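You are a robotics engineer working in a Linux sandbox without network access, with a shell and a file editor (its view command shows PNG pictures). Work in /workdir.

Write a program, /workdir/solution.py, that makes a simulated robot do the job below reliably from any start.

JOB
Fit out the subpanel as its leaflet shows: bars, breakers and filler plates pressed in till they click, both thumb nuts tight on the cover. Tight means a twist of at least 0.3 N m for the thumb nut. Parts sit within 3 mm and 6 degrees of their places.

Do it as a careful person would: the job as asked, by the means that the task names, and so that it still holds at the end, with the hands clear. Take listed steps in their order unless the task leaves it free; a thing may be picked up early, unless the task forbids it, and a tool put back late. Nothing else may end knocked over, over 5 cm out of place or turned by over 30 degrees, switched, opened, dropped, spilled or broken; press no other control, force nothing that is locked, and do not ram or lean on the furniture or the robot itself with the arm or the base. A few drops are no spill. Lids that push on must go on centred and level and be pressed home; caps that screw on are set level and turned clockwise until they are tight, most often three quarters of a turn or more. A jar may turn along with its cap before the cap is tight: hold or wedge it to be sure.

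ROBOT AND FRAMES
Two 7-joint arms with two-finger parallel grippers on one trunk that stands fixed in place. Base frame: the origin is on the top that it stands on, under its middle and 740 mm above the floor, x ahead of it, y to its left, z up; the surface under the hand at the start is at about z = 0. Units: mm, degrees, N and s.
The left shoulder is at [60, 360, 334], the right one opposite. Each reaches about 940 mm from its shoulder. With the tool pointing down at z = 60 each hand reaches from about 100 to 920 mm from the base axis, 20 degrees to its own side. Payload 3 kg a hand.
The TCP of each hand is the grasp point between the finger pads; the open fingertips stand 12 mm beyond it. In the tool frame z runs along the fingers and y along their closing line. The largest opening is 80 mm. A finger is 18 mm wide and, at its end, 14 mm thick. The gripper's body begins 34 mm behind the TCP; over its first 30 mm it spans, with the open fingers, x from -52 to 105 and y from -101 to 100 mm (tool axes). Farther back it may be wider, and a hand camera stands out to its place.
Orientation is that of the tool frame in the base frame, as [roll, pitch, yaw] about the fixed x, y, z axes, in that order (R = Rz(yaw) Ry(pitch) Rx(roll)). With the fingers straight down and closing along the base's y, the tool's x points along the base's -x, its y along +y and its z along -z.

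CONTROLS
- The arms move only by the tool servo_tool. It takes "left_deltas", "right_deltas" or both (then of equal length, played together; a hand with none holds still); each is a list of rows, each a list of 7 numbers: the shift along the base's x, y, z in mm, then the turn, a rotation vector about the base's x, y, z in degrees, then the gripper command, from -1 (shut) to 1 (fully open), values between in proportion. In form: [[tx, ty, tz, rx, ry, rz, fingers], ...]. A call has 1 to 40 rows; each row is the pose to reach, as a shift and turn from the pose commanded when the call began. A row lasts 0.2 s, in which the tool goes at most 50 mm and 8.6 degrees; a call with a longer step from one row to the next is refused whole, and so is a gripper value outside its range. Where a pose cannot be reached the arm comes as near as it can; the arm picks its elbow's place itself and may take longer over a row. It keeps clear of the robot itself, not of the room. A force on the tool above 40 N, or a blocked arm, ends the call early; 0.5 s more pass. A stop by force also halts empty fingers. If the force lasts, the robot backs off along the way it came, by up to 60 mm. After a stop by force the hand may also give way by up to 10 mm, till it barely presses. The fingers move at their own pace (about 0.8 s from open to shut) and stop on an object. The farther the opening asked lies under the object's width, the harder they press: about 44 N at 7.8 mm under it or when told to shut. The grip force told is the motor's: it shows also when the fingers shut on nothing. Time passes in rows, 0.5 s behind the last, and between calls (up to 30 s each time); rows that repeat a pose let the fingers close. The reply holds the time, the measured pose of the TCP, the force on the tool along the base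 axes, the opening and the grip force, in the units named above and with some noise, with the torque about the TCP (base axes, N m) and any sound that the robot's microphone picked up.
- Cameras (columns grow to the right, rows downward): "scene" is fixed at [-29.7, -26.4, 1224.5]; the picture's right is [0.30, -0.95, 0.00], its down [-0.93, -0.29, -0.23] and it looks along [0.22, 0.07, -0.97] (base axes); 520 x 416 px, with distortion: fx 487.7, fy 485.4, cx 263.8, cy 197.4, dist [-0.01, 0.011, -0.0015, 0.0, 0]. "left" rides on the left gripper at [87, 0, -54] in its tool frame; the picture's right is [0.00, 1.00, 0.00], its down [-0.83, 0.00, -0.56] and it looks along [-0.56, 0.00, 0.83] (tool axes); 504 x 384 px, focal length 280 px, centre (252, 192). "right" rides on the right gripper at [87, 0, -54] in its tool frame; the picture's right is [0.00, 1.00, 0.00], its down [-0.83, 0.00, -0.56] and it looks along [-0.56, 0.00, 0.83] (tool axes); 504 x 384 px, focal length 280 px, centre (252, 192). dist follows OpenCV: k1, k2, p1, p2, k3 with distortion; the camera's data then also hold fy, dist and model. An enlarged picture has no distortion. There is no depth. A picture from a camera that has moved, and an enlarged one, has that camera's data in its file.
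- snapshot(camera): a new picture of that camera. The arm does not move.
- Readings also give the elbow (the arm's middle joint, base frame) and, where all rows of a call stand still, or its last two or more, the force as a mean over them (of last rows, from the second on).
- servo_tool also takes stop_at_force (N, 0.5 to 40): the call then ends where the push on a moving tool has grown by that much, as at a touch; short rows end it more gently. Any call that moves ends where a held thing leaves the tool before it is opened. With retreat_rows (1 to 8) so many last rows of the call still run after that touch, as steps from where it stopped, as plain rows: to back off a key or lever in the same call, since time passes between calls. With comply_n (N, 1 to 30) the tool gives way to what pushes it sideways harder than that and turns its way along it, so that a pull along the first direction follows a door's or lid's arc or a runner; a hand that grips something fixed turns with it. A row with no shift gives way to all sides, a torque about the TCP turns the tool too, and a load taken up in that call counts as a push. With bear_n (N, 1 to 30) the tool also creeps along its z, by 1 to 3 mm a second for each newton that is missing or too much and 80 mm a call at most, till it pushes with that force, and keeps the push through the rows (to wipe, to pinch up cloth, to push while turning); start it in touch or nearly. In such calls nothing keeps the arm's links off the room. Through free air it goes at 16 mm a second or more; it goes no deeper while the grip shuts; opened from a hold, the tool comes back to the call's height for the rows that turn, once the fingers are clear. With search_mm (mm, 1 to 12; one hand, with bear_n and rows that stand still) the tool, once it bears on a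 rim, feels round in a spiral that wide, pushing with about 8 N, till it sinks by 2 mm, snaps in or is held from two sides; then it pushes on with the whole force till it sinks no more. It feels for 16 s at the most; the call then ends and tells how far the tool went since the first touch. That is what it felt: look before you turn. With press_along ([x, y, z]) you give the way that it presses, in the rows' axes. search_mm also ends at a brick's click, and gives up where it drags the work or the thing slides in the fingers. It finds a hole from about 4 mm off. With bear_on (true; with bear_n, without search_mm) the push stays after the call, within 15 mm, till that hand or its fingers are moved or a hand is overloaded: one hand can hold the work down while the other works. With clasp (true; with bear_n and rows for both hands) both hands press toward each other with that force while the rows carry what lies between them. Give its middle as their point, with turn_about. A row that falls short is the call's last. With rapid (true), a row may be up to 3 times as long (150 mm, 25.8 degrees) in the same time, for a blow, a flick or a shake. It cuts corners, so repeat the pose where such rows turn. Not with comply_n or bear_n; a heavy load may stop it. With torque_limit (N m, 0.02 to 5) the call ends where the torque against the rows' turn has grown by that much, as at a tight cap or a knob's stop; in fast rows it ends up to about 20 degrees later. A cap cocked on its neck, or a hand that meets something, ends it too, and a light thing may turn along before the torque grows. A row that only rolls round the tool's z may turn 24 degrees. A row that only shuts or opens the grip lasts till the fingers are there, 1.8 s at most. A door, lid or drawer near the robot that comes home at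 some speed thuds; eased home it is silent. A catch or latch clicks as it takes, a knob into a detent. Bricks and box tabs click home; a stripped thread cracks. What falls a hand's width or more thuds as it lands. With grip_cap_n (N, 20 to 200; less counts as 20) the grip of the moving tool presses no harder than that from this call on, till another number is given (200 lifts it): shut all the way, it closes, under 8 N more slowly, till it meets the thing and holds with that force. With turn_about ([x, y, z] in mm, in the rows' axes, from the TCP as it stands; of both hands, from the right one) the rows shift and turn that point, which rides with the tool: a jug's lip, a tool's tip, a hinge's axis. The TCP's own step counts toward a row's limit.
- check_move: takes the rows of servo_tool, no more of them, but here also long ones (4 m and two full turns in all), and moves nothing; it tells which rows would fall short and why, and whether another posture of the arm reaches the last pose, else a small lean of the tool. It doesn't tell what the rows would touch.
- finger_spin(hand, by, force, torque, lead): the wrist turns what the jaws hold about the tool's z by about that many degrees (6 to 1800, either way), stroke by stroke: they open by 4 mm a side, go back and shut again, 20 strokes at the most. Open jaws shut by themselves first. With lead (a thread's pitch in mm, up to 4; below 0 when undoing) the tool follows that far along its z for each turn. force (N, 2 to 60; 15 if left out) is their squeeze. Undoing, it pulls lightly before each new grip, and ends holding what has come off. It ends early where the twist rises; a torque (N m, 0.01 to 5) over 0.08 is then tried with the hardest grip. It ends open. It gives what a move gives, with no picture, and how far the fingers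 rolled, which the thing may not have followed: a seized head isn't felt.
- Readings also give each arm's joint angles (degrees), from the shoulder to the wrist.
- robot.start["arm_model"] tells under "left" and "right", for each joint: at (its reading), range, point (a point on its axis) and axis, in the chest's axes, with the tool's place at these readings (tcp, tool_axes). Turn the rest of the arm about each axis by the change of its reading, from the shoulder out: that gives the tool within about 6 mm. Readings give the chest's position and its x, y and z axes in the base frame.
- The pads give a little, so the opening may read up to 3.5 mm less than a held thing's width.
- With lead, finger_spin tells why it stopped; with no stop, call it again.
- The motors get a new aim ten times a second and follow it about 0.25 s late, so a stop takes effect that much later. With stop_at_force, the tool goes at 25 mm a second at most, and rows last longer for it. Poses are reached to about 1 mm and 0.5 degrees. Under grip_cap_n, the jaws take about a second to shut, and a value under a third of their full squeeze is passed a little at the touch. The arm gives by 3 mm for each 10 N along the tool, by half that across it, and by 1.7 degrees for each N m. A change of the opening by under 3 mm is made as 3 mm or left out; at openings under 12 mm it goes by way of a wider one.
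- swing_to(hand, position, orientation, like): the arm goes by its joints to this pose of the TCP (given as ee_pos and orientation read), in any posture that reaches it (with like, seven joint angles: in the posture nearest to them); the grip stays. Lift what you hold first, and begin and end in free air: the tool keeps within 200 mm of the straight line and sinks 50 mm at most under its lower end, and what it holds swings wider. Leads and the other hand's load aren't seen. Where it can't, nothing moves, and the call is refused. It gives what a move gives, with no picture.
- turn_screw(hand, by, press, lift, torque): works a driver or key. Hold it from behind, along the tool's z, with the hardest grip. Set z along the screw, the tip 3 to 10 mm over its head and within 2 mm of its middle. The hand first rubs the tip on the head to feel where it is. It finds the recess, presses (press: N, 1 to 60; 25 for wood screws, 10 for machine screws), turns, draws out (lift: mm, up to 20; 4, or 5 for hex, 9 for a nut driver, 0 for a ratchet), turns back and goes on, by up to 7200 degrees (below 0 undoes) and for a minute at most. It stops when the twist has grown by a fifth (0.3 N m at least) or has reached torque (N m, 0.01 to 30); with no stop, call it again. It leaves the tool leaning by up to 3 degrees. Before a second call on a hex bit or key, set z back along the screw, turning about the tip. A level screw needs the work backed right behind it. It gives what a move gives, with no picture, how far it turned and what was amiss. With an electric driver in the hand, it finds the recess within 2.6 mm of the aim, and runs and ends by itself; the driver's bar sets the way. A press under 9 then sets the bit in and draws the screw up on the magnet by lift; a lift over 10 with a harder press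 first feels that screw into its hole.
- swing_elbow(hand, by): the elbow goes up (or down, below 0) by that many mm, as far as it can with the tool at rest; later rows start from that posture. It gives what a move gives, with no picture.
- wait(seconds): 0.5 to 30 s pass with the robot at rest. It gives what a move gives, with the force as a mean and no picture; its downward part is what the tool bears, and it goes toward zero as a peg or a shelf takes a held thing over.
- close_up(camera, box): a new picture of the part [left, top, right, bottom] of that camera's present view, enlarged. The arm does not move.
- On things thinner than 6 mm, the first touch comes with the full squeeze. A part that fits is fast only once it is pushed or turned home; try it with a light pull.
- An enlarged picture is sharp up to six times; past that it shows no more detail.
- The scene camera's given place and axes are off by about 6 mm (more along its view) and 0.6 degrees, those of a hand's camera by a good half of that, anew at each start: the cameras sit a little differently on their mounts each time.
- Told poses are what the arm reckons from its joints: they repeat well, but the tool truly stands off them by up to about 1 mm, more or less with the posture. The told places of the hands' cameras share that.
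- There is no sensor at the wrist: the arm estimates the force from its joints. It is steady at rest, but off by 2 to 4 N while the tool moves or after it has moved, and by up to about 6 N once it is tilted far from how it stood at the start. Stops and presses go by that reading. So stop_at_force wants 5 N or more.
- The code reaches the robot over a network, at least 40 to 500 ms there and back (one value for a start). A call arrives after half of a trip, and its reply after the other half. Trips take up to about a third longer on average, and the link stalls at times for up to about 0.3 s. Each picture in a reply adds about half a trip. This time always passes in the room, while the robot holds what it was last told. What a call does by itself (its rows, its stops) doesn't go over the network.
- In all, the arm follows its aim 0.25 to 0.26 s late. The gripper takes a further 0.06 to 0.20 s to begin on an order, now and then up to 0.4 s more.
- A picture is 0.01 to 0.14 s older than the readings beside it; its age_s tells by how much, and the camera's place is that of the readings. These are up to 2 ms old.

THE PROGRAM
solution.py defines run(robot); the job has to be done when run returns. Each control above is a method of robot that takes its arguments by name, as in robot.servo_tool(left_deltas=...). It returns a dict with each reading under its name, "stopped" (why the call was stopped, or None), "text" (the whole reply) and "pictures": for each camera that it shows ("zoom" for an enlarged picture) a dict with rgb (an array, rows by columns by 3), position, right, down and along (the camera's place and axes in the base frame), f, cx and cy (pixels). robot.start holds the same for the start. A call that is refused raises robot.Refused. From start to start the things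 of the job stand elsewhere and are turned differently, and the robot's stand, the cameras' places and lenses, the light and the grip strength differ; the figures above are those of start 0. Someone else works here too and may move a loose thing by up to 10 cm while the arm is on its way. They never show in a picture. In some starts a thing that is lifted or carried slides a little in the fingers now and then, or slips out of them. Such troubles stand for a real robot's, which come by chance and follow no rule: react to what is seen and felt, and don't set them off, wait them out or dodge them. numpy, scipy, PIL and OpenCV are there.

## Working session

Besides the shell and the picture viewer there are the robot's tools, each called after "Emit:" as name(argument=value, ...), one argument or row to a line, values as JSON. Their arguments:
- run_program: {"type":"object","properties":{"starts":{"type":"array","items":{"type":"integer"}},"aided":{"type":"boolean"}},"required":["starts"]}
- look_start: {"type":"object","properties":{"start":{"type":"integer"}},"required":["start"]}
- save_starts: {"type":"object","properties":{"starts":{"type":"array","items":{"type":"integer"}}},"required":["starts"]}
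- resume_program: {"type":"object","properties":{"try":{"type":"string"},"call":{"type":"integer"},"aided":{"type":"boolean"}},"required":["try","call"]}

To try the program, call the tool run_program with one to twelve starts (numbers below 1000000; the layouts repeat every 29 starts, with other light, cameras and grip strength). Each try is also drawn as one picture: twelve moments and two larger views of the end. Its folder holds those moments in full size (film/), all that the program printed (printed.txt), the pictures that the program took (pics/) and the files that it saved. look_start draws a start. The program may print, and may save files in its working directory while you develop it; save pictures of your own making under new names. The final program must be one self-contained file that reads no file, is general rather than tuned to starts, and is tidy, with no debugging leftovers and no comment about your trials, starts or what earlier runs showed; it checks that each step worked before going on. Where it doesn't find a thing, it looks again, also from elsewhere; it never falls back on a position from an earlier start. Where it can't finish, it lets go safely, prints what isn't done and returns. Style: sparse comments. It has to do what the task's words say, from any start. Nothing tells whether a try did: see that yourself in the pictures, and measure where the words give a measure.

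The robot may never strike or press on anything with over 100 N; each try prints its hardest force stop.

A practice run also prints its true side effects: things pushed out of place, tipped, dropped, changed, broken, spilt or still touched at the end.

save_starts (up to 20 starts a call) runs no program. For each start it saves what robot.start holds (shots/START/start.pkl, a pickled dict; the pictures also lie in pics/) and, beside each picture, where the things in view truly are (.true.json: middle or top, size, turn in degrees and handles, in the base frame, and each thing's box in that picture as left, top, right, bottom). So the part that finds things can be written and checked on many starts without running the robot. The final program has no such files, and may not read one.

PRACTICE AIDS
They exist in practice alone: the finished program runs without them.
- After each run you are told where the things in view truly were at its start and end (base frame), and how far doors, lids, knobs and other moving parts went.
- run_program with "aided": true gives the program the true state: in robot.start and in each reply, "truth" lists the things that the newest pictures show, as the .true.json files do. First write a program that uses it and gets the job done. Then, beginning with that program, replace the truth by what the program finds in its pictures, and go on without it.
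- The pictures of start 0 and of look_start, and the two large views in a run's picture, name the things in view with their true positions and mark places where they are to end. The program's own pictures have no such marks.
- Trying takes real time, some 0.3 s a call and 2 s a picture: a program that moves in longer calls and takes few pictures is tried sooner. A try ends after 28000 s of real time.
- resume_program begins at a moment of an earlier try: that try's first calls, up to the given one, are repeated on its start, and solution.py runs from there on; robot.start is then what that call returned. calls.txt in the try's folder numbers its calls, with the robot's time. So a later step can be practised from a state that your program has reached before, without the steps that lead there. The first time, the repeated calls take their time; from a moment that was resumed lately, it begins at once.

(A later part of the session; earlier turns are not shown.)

```bash
cd /workdir && ls && wc -l src/*
```

```text
__pycache__
ba.py
bak
base.py
build.sh
cam.py
dev.py
ed.py
lg.sh
lg2.sh
mont.py
pics
runs
shots
show.py
solution.py
src
start0
tmp
   65 src/a_head.py
   82 src/b_kin.py
  195 src/c_shapes.py
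  210 src/d_view.py
  146 src/e_find.py
   42 src/f_clear.py
  208 src/g_arm.py
  115 src/h_room.py
  134 src/i_grasp.py
  118 src/j_hands.py
  117 src/k_job.py
   68 src/x_dev.py
 1500 total
```

```bash
cd /workdir && cat src/a_head.py src/b_kin.py src/c_shapes.py
```

```text
"""Fits out the subpanel with two arms: bars, breakers, cover, thumb nuts and filler plates."""
import contextlib
import functools
import itertools
import operator
from dataclasses import dataclass, field

import cv2
import numpy as np
from scipy.sparse.csgraph import dijkstra
from scipy.spatial.transform import Rotation

X, Y, Z = np.eye(3)
HANDS = ("left", "right")
CHANCE = np.random.default_rng(0)


# ---------------------------------------------------------------- poses (4 x 4, mm and degrees)

def shift(x=0.0, y=0.0, z=0.0):
    pose = np.eye(4)
    pose[:3, 3] = x, y, z
    return pose


def turn(axis, degrees=1.0):
    pose = np.eye(4)
    pose[:3, :3] = cv2.Rodrigues(np.radians(degrees) * np.asarray(axis, float))[0]
    return pose


def inverse(pose):
    out = np.eye(4)
    out[:3, :3] = pose[:3, :3].T
    out[:3, 3] = -pose[:3, :3].T @ pose[:3, 3]
    return out


def apply(pose, points):
    return np.asarray(points, float) @ pose[:3, :3].T + pose[:3, 3]


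def between(start, end):
    """Shift and rotation vector, in base axes, that lead from one pose to the other."""
    spin = Rotation.from_matrix(end[:3, :3] @ start[:3, :3].T).as_rotvec(degrees=True)
    return np.r_[end[:3, 3] - start[:3, 3], spin]


def stepped(pose, step):
    out = turn(step[3:]) @ pose
    out[:3, 3] = pose[:3, 3] + step[:3]
    return out


def apart(a, b):
    step = between(a, b)
    return np.linalg.norm(step[:3]), np.linalg.norm(step[3:])


def unit(v):
    v = np.asarray(v, float)
    return v / (np.linalg.norm(v, axis=-1, keepdims=True) + 1e-12)


DOWN = turn(Y, 180)


# ---------------------------------------------------------------- kinematics

class Chain:
    """Forward and inverse kinematics of one arm, for many postures at once."""

    RADII = np.array([68, 68, 66, 66, 66, 62, 62, 62, 62, 62, 50, 58, 58])
    MOST_FOLD = 162.0

    def __init__(self, start, hand):
        model = start["arm_model"][hand]
        chest = shift(*start["chest position"])
        chest[:3, :3] = np.transpose(start["chest axes"])
        self.zero = np.array(model["at"])
        self.low, self.high = np.transpose(model["range"])
        self.high[3] = min(self.high[3], self.MOST_FOLD)
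        self.points = apply(chest, model["point"])
        self.axes = unit(np.array(model["axis"]) @ chest[:3, :3].T)
        self.skews = np.cross(np.eye(3)[None], self.axes[:, None])
        tool = shift(*model["tcp"])
        tool[:3, :3] = np.transpose(model["tool_axes"])
        self.tool = chest @ tool

    def forward(self, joints):
        """Tool poses, joint points and joint axes."""
        angles = np.radians(np.atleast_2d(joints) - self.zero)
        frame = np.tile(np.eye(4), (len(angles), 1, 1))
        points, axes = [], []
        for angle, point, axis, skew in zip(angles.T, self.points, self.axes, self.skews):
            points.append(frame[:, :3, :3] @ point + frame[:, :3, 3])
            axes.append(frame[:, :3, :3] @ axis)
            link = np.tile(np.eye(4), (len(angles), 1, 1))
            link[:, :3, :3] += np.sin(angle)[:, None, None] * skew + (1 - np.cos(angle))[:, None, None] * (skew @ skew)
            link[:, :3, 3] = point - link[:, :3, :3] @ point
            frame = frame @ link
        return frame @ self.tool, np.stack(points, 1), np.stack(axes, 1)

    def strain(self, joints):
        """How awkward the postures are, and the slope of that by joint."""
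        over = np.maximum(0, joints - self.high + 25) + np.minimum(0, joints - self.low - 25)
        weights = np.array([0.3, 0, 1, 0, 0.3, 0, 0.03]) / 90 ** 2
        return ((over / 15) ** 2 + weights * joints ** 2).sum(-1), 2 * over / 15 ** 2 + 2 * weights * joints

    def solve(self, targets, seeds, rounds=60, ease=1.0):
        """Postures for the targets, found from the seeds, and their strain (infinite where out of reach)."""
        targets = np.asarray(targets)
        joints = np.array(np.broadcast_to(seeds, (len(targets), 7)), float)
        for left in range(rounds, 0, -1):
            tools, points, axes = self.forward(joints)
            spin = Rotation.from_matrix(targets[:, :3, :3] @ tools[:, :3, :3].transpose(0, 2, 1)).as_rotvec()
            error = np.concatenate([(targets[:, :3, 3] - tools[:, :3, 3]) / 400, spin], 1)
            jacobian_t = np.concatenate([np.cross(axes, tools[:, None, :3, 3] - points) / 400, axes], 2)
            jacobian = jacobian_t.transpose(0, 2, 1)
            relax = np.radians(np.clip(-250 * ease * self.strain(joints)[1], -5, 5)) * (left > 6)
            rest = error - (jacobian @ relax[..., None])[..., 0]
            solved = np.linalg.solve(jacobian @ jacobian_t + 1e-3 * np.eye(6), rest[..., None])
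            step = np.degrees((jacobian_t @ solved)[..., 0] + relax)
            step /= np.maximum(1, np.abs(step).max(1, keepdims=True) / 20)
            joints = np.clip(joints + step, self.low + 3, self.high - 3)
        reached = np.linalg.norm(error, axis=1) < 0.004
        return joints, np.where(reached, self.strain(joints)[0], np.inf)

    def seeds(self, targets):
        """Postures to start the search from: three rolls of the wrist, with the elbow up or out to either side."""
        reach = targets[:, :2, 3] - 150 * targets[:, :2, 2] - self.points[0, :2]
        seeds = np.array([[-side, -10, side, 130, 0, 60, (self.low[6] + self.high[6]) / 2 + roll]
                          for side in (0, -70, 70) for roll in (-110, 0, 110)])[:, None].repeat(len(targets), 1)
        seeds[3:, :, 1] = 30
        seeds[..., 0] += np.degrees(np.arctan2(reach[:, 1], reach[:, 0])) * np.sign(self.axes[0, 2])
        return np.clip(seeds, self.low + 10, self.high - 10)

    def body(self, joints):
        """Tool poses, and the middles of the balls that stand for the links."""
        tools, points, axes = self.forward(joints)
        shoulder, upper, elbow, wrist = points.transpose(1, 0, 2)[1:5]
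        forearm = axes[:, 4] * ((wrist - elbow) * axes[:, 4]).sum(1, keepdims=True)
        return tools, np.stack([shoulder - 60 * axes[:, 1], shoulder + 60 * axes[:, 1],
                                *[shoulder + share * (upper - shoulder) for share in (0.35, 0.6, 0.85)],
                                elbow - 50 * axes[:, 3], elbow + 50 * axes[:, 3],
                                *[wrist - share * forearm for share in (0.85, 0.6, 0.38)],
                                wrist - 0.2 * forearm + 55 * axes[:, 5], wrist + 70 * axes[:, 5], wrist], 1)


# ---------------------------------------------------------------- shapes

TABLE, BLACK, WHITE, RED, BLUE, YELLOW, GREEN, BRASS, COPPER, GREY, WOOD, METAL, ANY = range(13)


class Shape:
    """Painted blocks (paint, x span, y span, z span); an axis as a fifth entry makes a cylinder of one."""

    def __init__(self, *blocks):
        self.blocks, self.paints = blocks, np.array([block[0] for block in blocks])
        spans = np.array([block[1:4] for block in blocks], float)
        self.middles, self.halves = spans.mean(2), np.abs(spans[..., 1] - spans[..., 0]) / 2
        self.round = np.array([[len(block) > 4 and axis != block[4] for axis in range(3)] for block in blocks])
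        self.low, self.high = spans.min((0, 2)), spans.max((0, 2))
        self.middle, self.radius = (self.low + self.high) / 2, np.linalg.norm(self.high - self.low) / 2
        self.corners = np.array(list(itertools.product(*zip(self.low, self.high))))
        self.solids = [values[self.halves.min(1) > 0.3] for values in (self.middles, self.halves, self.round)]

    def joined(self, other, place):
        return Shape(*self.blocks, *[(block[0], *np.add(block[1:4], np.reshape(place, (3, 1))), *block[4:]) for block in other.blocks])

    def cast(self, origin, rays):
        """Distance along each ray to the first block, and that block's paint."""
        start = (origin - self.middles).T[..., None]
        rays = rays.T + 1e-9
        mid, half = -start / rays[:, None], self.halves.T[..., None] / np.abs(rays[:, None])
        near, far = (mid - half).max(0), (mid + half).min(0)
        curved = self.round.any(1)
        if curved.any():
            point = ((origin - self.middles) * self.round)[curved]
            square = self.round[curved] @ rays ** 2
            centre = -point @ rays / square
            gap = (point ** 2).sum(1) - (self.halves * self.round)[curved].max(1) ** 2
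            spread = centre ** 2 - gap[:, None] / square
            spread = np.where(spread > 0, np.sqrt(np.abs(spread)), -1)
            near[curved], far[curved] = np.maximum(near[curved], centre - spread), np.minimum(far[curved], centre + spread)
        near[(near > far) | (near < 0)] = np.inf
        return near.min(0), self.paints[near.argmin(0)]

    def distance(self, points):
        """Signed distance of points from the surface."""
        best = np.full(points.shape[:-1], np.inf)
        for middle, half, curved in zip(*self.solids):
            gap = np.abs(points - middle) - half
            if curved.any():
                radial = np.linalg.norm((points - middle)[..., curved], axis=-1) - half[curved][0]
                gap = np.stack([radial, gap[..., ~curved][..., 0]], -1)
            best = np.minimum(best, np.linalg.norm(np.maximum(gap, 0), axis=-1) + np.minimum(gap.max(-1), 0))
        return best

    def edges(self):
        """Points along all edges, with the edges' directions."""
        points, ways = [], []
        spacing = np.clip(self.radius / 30, 1.2, 3.0)
        for middle, half, curved in zip(self.middles, self.halves, self.round):
            sides = [(-1, 1) if size > 0.3 else (0,) for size in half]
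            if curved.any():
                angles = np.linspace(0, 2 * np.pi, int(2 * np.pi * half[curved][0] / spacing) + 8, endpoint=False)
                (a, b), axis = np.eye(3)[curved], np.argmin(curved)
                ring = np.outer(np.cos(angles), a) + np.outer(np.sin(angles), b)
                for side in sides[axis]:
                    points.append(middle + half * (ring + side * np.eye(3)[axis]))
                    ways.append(np.cross(np.eye(3)[axis], ring))
                for along in np.linspace(-1, 1, int(2 * half[axis] / spacing) + 1)[1:-1]:
                    points.append(middle + half * (ring[::4] + along * np.eye(3)[axis]))
                    ways.append(np.tile(np.eye(3)[axis], (len(points[-1]), 1)))
                continue
            for axis in np.flatnonzero(half > 1.6):
                along = np.linspace(-1, 1, int(2 * half[axis] / spacing) + 3)[1:-1]
                for corner in itertools.product(*[(0,) if k == axis else sides[k] for k in range(3)]):
                    points.append(middle + half * (corner + np.outer(along, np.eye(3)[axis])))
                    ways.append(np.tile(np.eye(3)[axis], (len(along), 1)))
        points, ways = np.concatenate(points), np.concatenate(ways)
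        outside = self.distance(points) > -0.2
        return points[outside], ways[outside]


def span(half, middle=0.0):
    return middle - half, middle + half


PITCH, ROW_Y, PLATE_Z, RIM_Z = 25.4, 28.0, 15.0, 61.0
HOLDER_X, HOLDER_Y, HOLDER_Z = 66.0, -52.0, 29.0
STUD_X, STUD_Y, STUD_TOP = 151.0, -20.0, 81.0
SLOTS = (np.arange(10) - 4.5) * PITCH


def breaker(paint, poles=1):
    half = poles * PITCH / 2 - 0.2
    return Shape((BLACK, span(half), span(38), (0, 44)),
                 (paint, span(half), span(23), (44, 58)),
                 (BLACK, span(half - 6.3), (-8.5, -1), (58, 69)),
                 (WHITE, span(0.1, half), (-29.5, 17.5), (15.6, 38)))


def bar(paint, screws):
    return Shape((paint, span(50), span(8), (0, 10)),
                 (METAL, span(48), span(5.5), (10, 21.5)),
                 *[(screws, span(3, x), span(3), (21.5, 24), 2) for x in range(-40, 41, 10)],
                 *[(BLACK, span(2.3, x), span(0.1, y), span(2.3, 15.8), 1) for x in range(-40, 41, 10) for y in (-5.5, 5.5)])


def panel():
    blocks = [(GREY, span(168), span(88), (0, 3)), (BLACK, span(131), span(44.2, ROW_Y), (3, PLATE_Z))]
    blocks += [(paint, span(1.1, x), span(7, 48.5), z) for x in SLOTS for paint, z in ((BLACK, (PLATE_Z, 27)), (COPPER, span(0.1, 27)))]
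    for side, paint in ((-1, WHITE), (1, GREEN)):
        x = side * HOLDER_X
        blocks += [(GREY, span(1, side * 169), span(90), (0, RIM_Z)), (GREY, span(168), span(1, side * 89), (0, RIM_Z)),
                   (BLACK, span(131), span(2.7, ROW_Y + side * 41.5), (PLATE_Z, 23)),
                   (BLACK, span(50, x), span(10, HOLDER_Y), (3, HOLDER_Z)),
                   (paint, span(25, x), span(6, HOLDER_Y), span(0.1, HOLDER_Z)),
                   (GREY, (side * 141, side * 168), span(12, STUD_Y), (RIM_Z - 2, RIM_Z)),
                   (GREY, span(3, side * STUD_X), span(3, STUD_Y), (RIM_Z, STUD_TOP), 2)]
    return Shape(*blocks)


def finger_blocks(opening, margin=0.0):
    inner = opening / 2 - margin
    steps = [(9, 0, 14, -6, 12), (9.5, 7, 19, -14, -6), (10, 11, 24, -22, -14), (10.5, 11, 27, -36, -22)]
    return [(ANY, span(half + margin), (side * (inner + near), side * (inner + far + 2 * margin)), (back, front + margin))
            for half, near, far, back, front in steps for side in (-1, 1)]


SHAPES = {
    "white bar": bar(WHITE, METAL),
    "green bar": bar(GREEN, GREEN),
    "main breaker": breaker(WHITE, 2),
    "red breaker": breaker(RED),
    "blue breaker": breaker(BLUE),
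    "yellow breaker": breaker(YELLOW),
    "filler plate": Shape((BLACK, span(11), span(23.3), (0, 7.5)),
                          (BLACK, span(12.4), span(28), (7.5, 10)),
                          (BLACK, span(5), span(14), (10, 22))),
    "thumb nut": Shape((BRASS, span(13.2), span(13.2), (6, 18), 2), (BRASS, span(8), span(8), (0, 6), 2),
                       *[(BLACK, span(3.2), span(3.2), span(0.1, z), 2) for z in (0, 18)]),
    "cover": Shape((GREY, span(170), (-90, ROW_Y - 24.3), (0, 3)), (GREY, span(170), (ROW_Y + 24.3, 90), (0, 3)),
                   *[(GREY, (side * 128.4, side * 170), span(24.3, ROW_Y), (0, 3)) for side in (-1, 1)],
                   *[(ANY, span(3.6, side * STUD_X), span(3.6, STUD_Y), span(0.1, 3), 2) for side in (-1, 1)],
                   (BLACK, span(35), span(7, -21), (3, 25)),
                   (WHITE, span(45, -85), span(14, -64), span(0.1, 3)),
                   (YELLOW, span(45, 85), span(14, -64), span(0.1, 3))),
    "panel": panel(),
    "rest": Shape((WOOD, span(10), span(110), (0, 18)), *[(WOOD, span(85), span(10, y), (0, 18)) for y in (-120, 120)]),
    "leaflet": Shape((WHITE, span(210), (0, 300), (-3, 0)), (ANY, span(208), (0, 300), (-170, -3))),
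}


@dataclass(eq=False)
class Thing:
    name: str
    pose: np.ndarray
    shape: Shape = None
    trust: float = 1.0

    def __post_init__(self):
        self.shape = self.shape or SHAPES[self.name]

    @property
    def kind(self):
        return self.name.split()[-1]

    @property
    def middle(self):
        return apply(self.pose, self.shape.middle)

    def distance(self, points):
        return self.shape.distance(apply(inverse(self.pose), points))

    def at(self, pose):
        return Thing(self.name, pose, self.shape)


BENCH = Thing("bench", np.eye(4), Shape((TABLE, (-100, 900), span(1000), (-40, 0))))
CLUTTER = BENCH.at(shift(z=65))
STANDS = [Thing("mast", np.eye(4), Shape((ANY, span(57), span(57), (0, 70), 2), (ANY, (-130, 76), span(36), (60, 105)),
                                         (ANY, (-150, 25), span(25), (105, 900)))),
          *[Thing("arm base", shift(60, y, 0), Shape((ANY, span(76), span(76), (0, 400), 2),
                                                     (ANY, (-155, 0), span(96), (0, 22)),
                                                     (ANY, (-140, 0), span(76), (0, 140)))) for y in (360, -360)]]


def cast(things, origin, rays):
    """Distance, paint and index of the first thing along each ray."""
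    depth, paint, which = np.full(len(rays), np.inf), np.full(len(rays), ANY), np.full(len(rays), -1)
    for index, thing in enumerate(things):
        towards = thing.middle - origin
        near = np.flatnonzero(towards @ towards - np.maximum(rays @ towards, 0) ** 2 < thing.shape.radius ** 2)
        if len(near):
            distance, colour = thing.shape.cast(apply(inverse(thing.pose), origin), rays[near] @ thing.pose[:3, :3])
            first = distance < depth[near]
            depth[near[first]], paint[near[first]], which[near[first]] = distance[first], colour[first], index
    return depth, paint, which
```

```bash
cd /workdir && cat src/d_view.py src/e_find.py src/f_clear.py
```

```text
# ---------------------------------------------------------------- pictures and edge fitting

# Each paint against the bench, in logarithms: least, usual and most brightness, then red over green and green over blue.
LOOKS = np.array([
    [-0.9, 0.0, 0.25, 0.0, 0.0],
    [-4.0, -0.9, -0.3, -0.06, -0.11],
    [0.1, 0.45, 2.0, -0.05, -0.08],
    [-1.5, -0.32, 0.3, 0.9, -0.05],
    [-1.5, -0.2, 0.3, -0.42, -0.63],
    [-1.3, -0.13, 0.7, 0.15, 1.15],
    [-1.5, -0.3, 0.3, -0.62, 0.3],
    [-1.3, -0.08, 0.7, 0.17, 0.66],
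    [-1.0, -0.2, 0.7, 0.45, 0.35],
    [-0.5, 0.1, 0.5, -0.09, -0.135],
    [-0.7, 0.08, 0.4, 0.15, 0.24],
    [-1.0, 0.1, 2.0, -0.05, -0.1],
    [-9.0, 0.0, 9.0, 0.0, 0.0],
])
TINTS = np.exp(LOOKS[:, [1, 3, 4]] @ np.array([[3, 3, 3], [2, -1, -1], [1, 1, -2]]) / 3)
NEUTRAL = np.array([-0.06, -0.11])


def tones(rgb):
    logs = np.log(rgb + 6.0)
    return logs.mean(-1), -np.diff(logs, axis=-1)


class Eye:
    """A hand's camera: how it truly sits on its mount, and how it sees the bench's colour."""

    MOUNT = np.array([[0, -0.8268, -0.5625, 87], [1, 0, 0, 0], [0, -0.5625, 0.8268, -54], [0, 0, 0, 1]])

    def __init__(self):
        self.error = np.eye(4)
        self.bench = np.array([140.0, 130.0, 115.0])

    def learn_bench(self, views):
        ground = np.stack(np.meshgrid(np.arange(60, 600, 8), np.arange(-560, 700, 8), [0]), -1)[:, :, 0]
        colours = np.concatenate([sample(view.smooth, view.project(ground))[view.inside(view.project(ground))]
                                  for view in views])
        hues = tones(colours)[1]
        mode = np.median(hues, 0)
        for _ in range(10):
            near = np.linalg.norm(hues - mode, axis=1) < 0.04
            mode = hues[near].mean(0)
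        self.bench = colours[near].mean(0)


class View:
    def __init__(self, picture, eye, opening=80.0):
        self.eye, self.rgb, self.focal = eye, picture["rgb"], picture["f"]
        self.centre = np.array([picture["cx"], picture["cy"]]) - 0.5
        self.size = np.array(self.rgb.shape[1::-1])
        self.told = shift(*picture["position"])
        self.told[:3, :3] = np.transpose([picture["right"], picture["down"], picture["along"]])
        self.smooth = cv2.GaussianBlur(self.rgb.astype(np.float32), (0, 0), 1.0)
        self.fingers = Thing("fingers", self.told @ inverse(Eye.MOUNT), Shape(*finger_blocks(opening, 1.0)))

    @property
    def pose(self):
        return self.told @ self.eye.error

    def project(self, points, pose=None):
        local = apply(inverse(self.pose if pose is None else pose), points)
        return self.centre + self.focal * local[..., :2] / np.maximum(local[..., 2:], 1)

    def rays(self, pixels):
        flat = (pixels - self.centre) / self.focal
        return unit(np.concatenate([flat, np.ones_like(flat[..., :1])], -1)) @ self.pose[:3, :3].T

    def inside(self, pixels, margin=2):
        return ((pixels >= margin) & (pixels <= self.size - 1 - margin)).all(-1)

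    def misfits(self):
        """For each paint a picture of how badly the pixels match it, from 0 to 1."""
        (light, hue), (bench_light, bench_hue) = tones(self.smooth), tones(self.eye.bench)
        light, hue = (light - bench_light).astype(np.float32), (hue - bench_hue).astype(np.float32)
        for _ in range(3):
            bare = (np.linalg.norm(hue, axis=2) < 0.045) & (light > -1.2) & (light < 0.6)
            if bare.mean() > 0.2:
                hue -= hue[bare].mean(0)
        bare = bare.astype(np.float32)
        blurred = [cv2.GaussianBlur(cv2.resize(v, None, fx=1 / 8, fy=1 / 8, interpolation=cv2.INTER_AREA), (0, 0),
                                    min(self.focal / 45, 25)) for v in (light * bare, bare)]
        light -= cv2.resize(blurred[0] / (blurred[1] + 0.02), self.size)
        noise = 0.02 + 1.2 / (self.smooth.mean(2) + 6)
        glare = np.clip((self.smooth.max(2) - 235) / 15, 0, 1)
        out = []
        for paint, (least, _, most, *usual) in enumerate(LOOKS[:ANY].astype(np.float32)):
            off, width = hue - usual, noise
            if RED <= paint <= COPPER:
                vivid = (usual - NEUTRAL).astype(np.float32)
                off = off - np.clip(off @ vivid / (vivid @ vivid), -0.5, 0.5)[..., None] * vivid
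                width = noise + 0.06 * np.linalg.norm(vivid)
            elif paint == BLACK:
                width = noise + 0.15 * np.maximum(0, -0.5 - light) + 0.4 * np.maximum(0, -1.2 - light)
            square = (off ** 2).sum(2) / width ** 2 + ((light - np.clip(light, least, most)) / 0.12) ** 2
            misfit = np.clip((square - 1) / 8, 0, 1)
            out.append((misfit * (1 - 0.8 * glare) if paint in (WHITE, YELLOW, BRASS, METAL) else misfit).astype(np.float32))
        out[BRASS] = np.minimum(out[BRASS], out[WHITE] + 0.4)
        return out + [np.full_like(light, 0.3)]


def sample(image, pixels):
    return cv2.remap(image, pixels.astype(np.float32), None, cv2.INTER_LINEAR, borderMode=cv2.BORDER_REPLICATE)


@dataclass
class Edges:
    """Edge points of a model, and where across each the picture shows that edge."""
    view: View
    points: np.ndarray
    normals: np.ndarray
    found: np.ndarray
    scale: np.ndarray
    weight: np.ndarray

    def misses(self, pose, camera=None):
        pixels = self.view.project(apply(pose, self.points), camera)
        return ((pixels - self.found) * self.normals).sum(1) / self.scale


def find_edges(view, thing, others, reach):
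    """Looks for each visible change of paint within `reach` mm of where the model has it."""
    local, ways = thing.shape.edges
    points, origin = apply(thing.pose, local), view.pose[:3, 3]
    across = np.cross(unit(points - origin), ways @ thing.pose[:3, :3].T)
    keep = view.inside(view.project(points), 6) & (np.linalg.norm(across, axis=1) > 0.3)
    local, points, across = local[keep], points[keep], unit(across[keep])
    scene = [thing, view.fingers, *others]
    distance = np.linalg.norm(points - origin, axis=1)
    (depth_a, paint_a, hit_a), (depth_b, paint_b, hit_b) = (
        cast(scene, origin, unit(points + side * across - origin)) for side in (-0.25, 0.25))
    keep = ((np.minimum(depth_a, depth_b) > distance - 2) & (paint_a != paint_b)
            & ((hit_a == 0) | (hit_b == 0)) & (hit_a != 1) & (hit_b != 1))
    local, points, across, paint_a, paint_b = (v[keep] for v in (local, points, across, paint_a, paint_b))
    pixels = view.project(points)
    normals = view.project(points + across) - pixels
    tangents = unit(view.project(points + np.cross(across, unit(points - origin))) - pixels)
    normals -= tangents * (normals * tangents).sum(1, keepdims=True)
    scale, normals = np.linalg.norm(normals, axis=1), unit(normals)
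    if not len(points):
        return Edges(view, local, normals, pixels, scale, scale)
    count = int(np.clip(reach * np.median(scale), 2, 30)) * 2 + 2
    steps = np.arange(-count, count + 1) / 2
    lines = pixels[:, None] + steps[:, None] * normals[:, None]
    profile = sum(sample(view.smooth, lines + k * tangents[:, None]) for k in (-1.5, 0, 1.5)) / (3 * view.eye.bench)
    slope = np.gradient(profile, 0.5, axis=1)
    response = np.einsum("nkc,nc->nk", slope, unit(TINTS[paint_b] - TINTS[paint_a]))
    vague = (np.maximum(paint_a, paint_b) >= METAL) | (np.minimum(paint_a, paint_b) == TABLE) & np.isin(paint_a + paint_b, (BRASS, GREY))
    response[vague] = np.linalg.norm(slope[vague], axis=2)
    best = (response * np.exp(-0.5 * (2 * steps / count) ** 2))[:, 1:-1].argmax(1) + 1
    before, peak, after = (response[np.arange(len(best)), best + k] for k in (-1, 0, 1))
    offset = steps[best] + np.clip(0.25 * (after - before) / np.maximum(2 * peak - before - after, 1e-6), -0.75, 0.75)
    weight = np.clip(peak / 0.06 - 0.2, 0, 1) * (np.abs(best - count) < count - 1) * np.where(vague, 0.6, 1)
    return Edges(view, local, normals, pixels + offset[:, None] * normals, scale, weight)


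RESTING, FREE = (50, 50, 0.02, 0.02, 0.02, 50), (50,) * 6


def nudged(pose, step, pivot):
    return pivot @ stepped(np.eye(4), step) @ inverse(pivot) @ pose


def fit(thing, views, others, slack=RESTING, reaches=(4, 2.5, 1.5, 1), pivot=None):
    """The pose that lays the model's edges on the pictures', and the share of the edges that were found there."""
    step, pivot, share = np.zeros(6), shift(*thing.middle) if pivot is None else pivot, 0.0
    for reach in reaches:
        found = [find_edges(view, thing.at(nudged(thing.pose, step, pivot)), others, reach) for view in views]
        weight = np.concatenate([edges.weight for edges in found])
        if weight.sum() < 8:
            return thing.pose, 0.0

        def misses(trial):
            return np.concatenate([edges.misses(nudged(thing.pose, trial, pivot)) for edges in found])

        step = robust_solve(misses, step, weight, reach / 4, slack)
        tolerance = np.concatenate([np.maximum(0.7, 0.8 / edges.scale) for edges in found])
        share = np.mean((np.abs(misses(step)) < tolerance) & (weight > 0.1))
    return nudged(thing.pose, step, pivot), share


def robust_solve(misses, guess, weight, spread, slack):
    """Gauss-Newton with Cauchy weights; `slack` is how far each unknown may plausibly lie from zero."""
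    miss = misses(guess)
    jacobian = np.transpose([(misses(guess + 0.01 * probe) - miss) / 0.01 for probe in np.eye(len(guess))])
    prior, step = 1 / np.square(slack), np.zeros(len(guess))
    for width in (4 * spread, 2 * spread, spread, spread, spread):
        trust = weight / (1 + ((miss + jacobian @ step) / width) ** 2)
        step = -np.linalg.solve(jacobian.T * trust @ jacobian + np.diag(prior), jacobian.T * trust @ miss + prior * guess)
    return guess + step


def calibrate(panel, views):
    """Corrects the mount of the views' camera and the panel's pose together."""
    eye, pivot = views[0].eye, shift(*panel.middle)
    slack = np.r_[RESTING, 10, 10, 10, 1, 1, 1]
    for reach in (8, 6, 4, 2.5, 1.5, 1, 1):
        found = [find_edges(view, panel, [BENCH], reach) for view in views]

        def misses(trial):
            pose, error = nudged(panel.pose, trial[:6], pivot), stepped(eye.error, trial[6:])
            return np.concatenate([edges.misses(pose, edges.view.told @ error) for edges in found])

        step = robust_solve(misses, np.zeros(12), np.concatenate([edges.weight for edges in found]), reach / 4, slack)
        panel.pose, eye.error = nudged(panel.pose, step[:6], pivot), stepped(eye.error, step[6:])


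# ---------------------------------------------------------------- finding things

# How things come to rest, and how likely each way is.
RESTS = {
    "breaker": [(np.eye(4), 1), (turn(Y, -90), 1), (turn(Y, 90), 1), *[(turn(X, angle), 0.85) for angle in (90, -90, 137, -137, -155)]],
    "bar": [(np.eye(4), 1), (turn(X, 102), 1), (turn(X, 180), 0.75)],
    "plate": [(np.eye(4), 1), (turn(Y, 80), 0.9), (turn(Y, 122), 0.9), (turn(Y, 180), 0.8)],
    "nut": [(np.eye(4), 1), *[(turn(X, angle), 0.9) for angle in (90, 49, 180)]],
    "leaflet": [(turn(X, 62), 1)],
}
KEY_PAINTS = {"red breaker": RED, "blue breaker": BLUE, "yellow breaker": YELLOW, "green bar": GREEN,
              "thumb nut": BRASS, "main breaker": WHITE, "white bar": WHITE, "filler plate": BLACK}
WORK_LOW, WORK_HIGH = np.array([-40, -680]), np.array([780, 820])


def settled(shape, pose, floor=0.0):
    return shift(z=floor - apply(pose, shape.edges[0])[:, 2].min()) @ pose


def search(view, name, spot, others, spread, floor=0.0, yaws=range(0, 360, 15)):
    """Tries the thing in all its resting poses round a spot; gives the best scores with their poses and odds."""
    shape = SHAPES[name]
    thing, origin = Thing(name, np.eye(4)), view.pose[:3, 3]
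    cell = max(1.5, 0.38 * np.sqrt(shape.radius), shape.radius / 24)
    inner = int(1.25 * shape.radius / cell) + 2
    outer = inner + int(spread / cell)
    ticks = np.arange(-outer, outer + 1) * cell
    plane = np.stack(np.meshgrid(spot[0] + ticks, spot[1] + ticks, [floor + 15]), -1)[:, :, 0]
    rays, pixels = unit(plane - origin), view.project(plane)
    depth, behind, _ = (v.reshape(plane.shape[:2]) for v in cast([view.fingers, *others], origin, rays.reshape(-1, 3)))
    misfits = np.array([sample(image, pixels) for image in view.misfits])
    clear = view.inside(pixels) & (behind != ANY) & (origin[2] + depth * rays[..., 2] < floor + 8)
    unexplained = np.take_along_axis(misfits, behind[None], 0)[0] * clear
    gains = ((unexplained - misfits) * clear).astype(np.float32)
    core = rays[outer - inner:outer + inner + 1, outer - inner:outer + inner + 1]

    def attempt(lying, yaw):
        pose = shift(*spot[:2]) @ turn(Z, yaw) @ lying
        _, paints, hit = (v.reshape(core.shape[:2]) for v in cast([thing.at(pose)], origin, core.reshape(-1, 3)))
        body = (hit == 0).astype(np.float32)
        score = -0.5 * cv2.matchTemplate(unexplained, cv2.dilate(body, np.ones((5, 5))) - body, cv2.TM_CCORR)
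        for paint in set(shape.paints) - {ANY}:
            score += cv2.matchTemplate(gains[paint], (paints == paint).astype(np.float32), cv2.TM_CCORR)
        _, best, _, place = cv2.minMaxLoc(score)
        return best * cell ** 2, shift(*(np.array(place) - (outer - inner)) * cell) @ pose, yaw

    results, by_score = [], operator.itemgetter(0)
    for rest, odds in RESTS.get(thing.kind, [(np.eye(4), 1)]):
        lying = rest if name == "leaflet" else settled(shape, rest, floor)
        lying = shift(*-apply(lying, shape.middle)[:2]) @ lying
        rough = max((attempt(lying, yaw) for yaw in yaws), key=by_score)[2]
        score, pose, _ = max((attempt(lying, rough + fine) for fine in range(-9, 10, 3)), key=by_score)
        results.append((score * odds, pose, odds))
    return sorted(results, key=by_score, reverse=True)


def agreement(view, thing, others):
    """How well the picture's colours bear out the thing (1 at best), the area they explain and the share in sight."""
    origin = view.pose[:3, 3]
    corners = view.project(apply(thing.pose, thing.shape.corners))
    scale = view.focal / apply(inverse(view.pose), thing.middle)[2]
    cell = max(0.8, thing.shape.radius / 50)
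    low, high = np.clip([corners.min(0) - 6 * scale, corners.max(0) + 6 * scale], -view.size, 2 * view.size)
    if scale <= 0 or (high - low).min() < 3 * cell * scale:
        return 0.0, 0.0, 0.0
    pixels = np.stack(np.meshgrid(*[np.arange(a, b, cell * scale) for a, b in zip(low, high)]), -1)
    rays = view.rays(pixels).reshape(-1, 3)
    depth, paints, _ = (v.reshape(pixels.shape[:2]) for v in cast([thing], origin, rays))
    back, behind, _ = (v.reshape(pixels.shape[:2]) for v in cast([view.fingers, *others], origin, rays))
    body = np.isfinite(depth)
    seen = body & (depth < back + 1) & view.inside(pixels) & (paints != ANY)
    if seen.sum() < 20:
        return 0.0, 0.0, 0.0
    misfits = np.array([sample(image, pixels) for image in view.misfits])
    own, other = (np.take_along_axis(misfits, v[None], 0)[0] for v in (paints, behind))
    # Upright faces are lit by the bench and take on its colour.
    height = np.where(body, depth, 0) * rays[:, 2].reshape(body.shape)
    own = np.where(np.hypot(*np.gradient(height)) > 0.4 * cell, np.minimum(own, misfits[TABLE] + 0.1), own)
    ring = (cv2.dilate(body.astype(np.uint8), np.ones((11, 11))) > cv2.dilate(body.astype(np.uint8), np.ones((5, 5))))
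    ring &= view.inside(pixels) & (behind != ANY)
    spill = other[ring].sum() / max(ring.sum(), 20)
    worst = max(own[seen & (paints == paint)].sum() / max((seen & (paints == paint)).sum(), 0.1 * seen.sum())
                for paint in np.unique(paints[seen]))
    gain = ((other - own)[seen].sum() - 0.5 * other[ring].sum()) * cell ** 2
    return 1 - max(0.5 * (own[seen].mean() + worst), 0.8 * spill), gain, seen.sum() / body.sum()


def spots(view, paint, others):
    """Middles of the patches of a paint that nothing known accounts for, the largest first."""
    pixels = np.argwhere((view.misfits[paint] < 0.3) & (view.misfits[TABLE] > 0.6))[:, ::-1]
    origin, rays = view.pose[:3, 3], view.rays(pixels)
    ground = origin + rays * ((15 - origin[2]) / np.minimum(rays[:, 2:], -0.1))
    keep = ((ground[:, :2] > WORK_LOW) & (ground[:, :2] < WORK_HIGH)).all(1) & (rays[:, 2] < -0.7)
    pixels, rays, ground = pixels[keep], rays[keep], ground[keep]
    scale = view.focal / origin[2]
    for nudge in 4 * np.array([X, -X, Y, -Y]):
        keep = cast([view.fingers, *others], origin + nudge, rays)[1] == TABLE
        pixels, rays, ground = pixels[keep], rays[keep], ground[keep]
    mask = np.zeros(view.size[::-1], np.uint8)
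    mask[pixels[:, 1], pixels[:, 0]] = 1
    labels = cv2.connectedComponents(cv2.dilate(mask, np.ones((int(6 * scale) + 1,) * 2)))[1][pixels[:, 1], pixels[:, 0]]
    areas = np.bincount(labels) / scale ** 2
    least = 400 if paint in (BLACK, WHITE) else 120
    return [np.median(ground[labels == k], 0) for k in np.argsort(-areas) if least < areas[k] < 6000]


def judged(view, name, pose, others):
    """The thing fitted from that pose, with how far it can be trusted and how much of the picture it explains."""
    thing, fits = Thing(name, pose), []
    for yaw in (0, 8, -8):
        guess = thing.at(nudged(pose, np.r_[0, 0, 0, yaw * Z], shift(*thing.middle)))
        fits.append(fit(guess, [view], others, reaches=(5, 4, 2.5, 1.5, 1)))
        if not 0.4 < fits[0][1] < 0.7:
            break
    thing.pose, share = max(fits, key=operator.itemgetter(1))
    match, gain, sight = agreement(view, thing, others)
    possible = gaps(thing.pose[None], thing.shape, others)[0] > -7
    thing.trust = match * share * min(1, sight / 0.8) * possible
    return thing, gain * (0.5 + share) * match


def locate(view, names, spot, others, spread=45, hint=None):
    """The best borne-out thing with one of the names near the spot; None if there is none."""
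    best, most = None, 0.0
    for name in names:
        found = search(view, name, spot, others, spread)
        guesses = [(pose, odds) for score, pose, odds in found[:4] if score > max(50, 0.6 * found[0][0])]
        for pose, odds in guesses + ([] if hint is None else [(hint, 1.05)]):
            thing, merit = judged(view, name, pose, others)
            if thing.trust > (0.3 if pose is hint else 0.42) and merit * odds > most:
                best, most = thing, merit * odds
    return best


def twins(thing):
    """The thing's pose and all others that its symmetry makes the same."""
    if thing.kind == "nut":
        return [thing.pose @ turn(Z, yaw) for yaw in range(0, 360, 30)]
    return [thing.pose, thing.pose @ turn(Z, 180)] if thing.kind in ("bar", "plate") else [thing.pose]


def nearest_twin(thing, pose):
    twin = min(twins(thing), key=lambda twin: apart(twin, pose)[1])
    return twin @ turn(Z, between(twin, pose)[3:] @ twin[:3, 2]) if thing.kind == "nut" else twin


# ---------------------------------------------------------------- clearance

@functools.lru_cache(maxsize=None)
def gripper(opening):
    """The hand and its wrist in the tool frame."""
    return Shape(*finger_blocks(opening),
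                 (ANY, span(18), span(100), (-42, -34)), (ANY, span(20.5), span(102), (-64, -42)),
                 (ANY, span(25), span(104), (-110, -64)), (ANY, (-53, -20), span(18), (-84, -45)),
                 (ANY, (74, 107), span(14), (-84, -48)), (ANY, (20, 80), span(6), (-105, -68)),
                 (ANY, span(33), (-90, 0), (-156, -112)), (ANY, span(8), (0, 104), (-130, -110)),
                 (ANY, span(46), span(46), (-290, -108), 2))


def extent(axes, halves, curved):
    parts = np.abs(axes) * halves[:, None]
    return (parts * ~curved[:, None]).sum(2) + np.linalg.norm(parts * curved[:, None], axis=2)


def gaps(poses, shape, things, enough=40.0):
    """How far the shape at each pose keeps from the things at least, by separating axes."""
    least = np.full(len(poses), float(enough))
    middles, halves, curved = shape.solids
    places = poses[:, :3, :3] @ shape.middle + poses[:, :3, 3]
    for thing in things:
        near = np.flatnonzero(np.linalg.norm(places - thing.middle, axis=1) < shape.radius + thing.shape.radius + least)
        local = inverse(thing.pose) @ poses[near]
        frames = local[:, :3, :3].transpose(0, 2, 1)
        their_middles, their_halves, their_curved = thing.shape.solids
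        offsets = (middles @ frames + local[:, None, :3, 3])[:, :, None] - their_middles
        rough = (np.abs(offsets) - (halves @ np.abs(frames))[:, :, None] - their_halves).max(3)
        index, own, their = np.nonzero(rough < least[near, None, None])
        offset, frame = offsets[index, own, their][:, None], frames[index]
        closest = offset - np.clip(offset @ frame.transpose(0, 2, 1), -halves[own, None], halves[own, None]) @ frame
        crossed = np.cross(np.eye(3)[:, None], frame[:, None]).reshape(-1, 9, 3)
        axes = np.concatenate([np.broadcast_to(np.eye(3), frame.shape), frame, crossed, closest * their_curved[their, None]], 1)
        axes = np.where(np.abs(axes).max(2, keepdims=True) > 1e-4, unit(axes), Z)
        gap = (np.abs((axes * offset).sum(2)) - extent(axes, their_halves[their], their_curved[their])
               - extent(axes @ frame.transpose(0, 2, 1), halves[own], curved[own]))
        np.minimum.at(least, near[index], gap.max(1))
    return least
```

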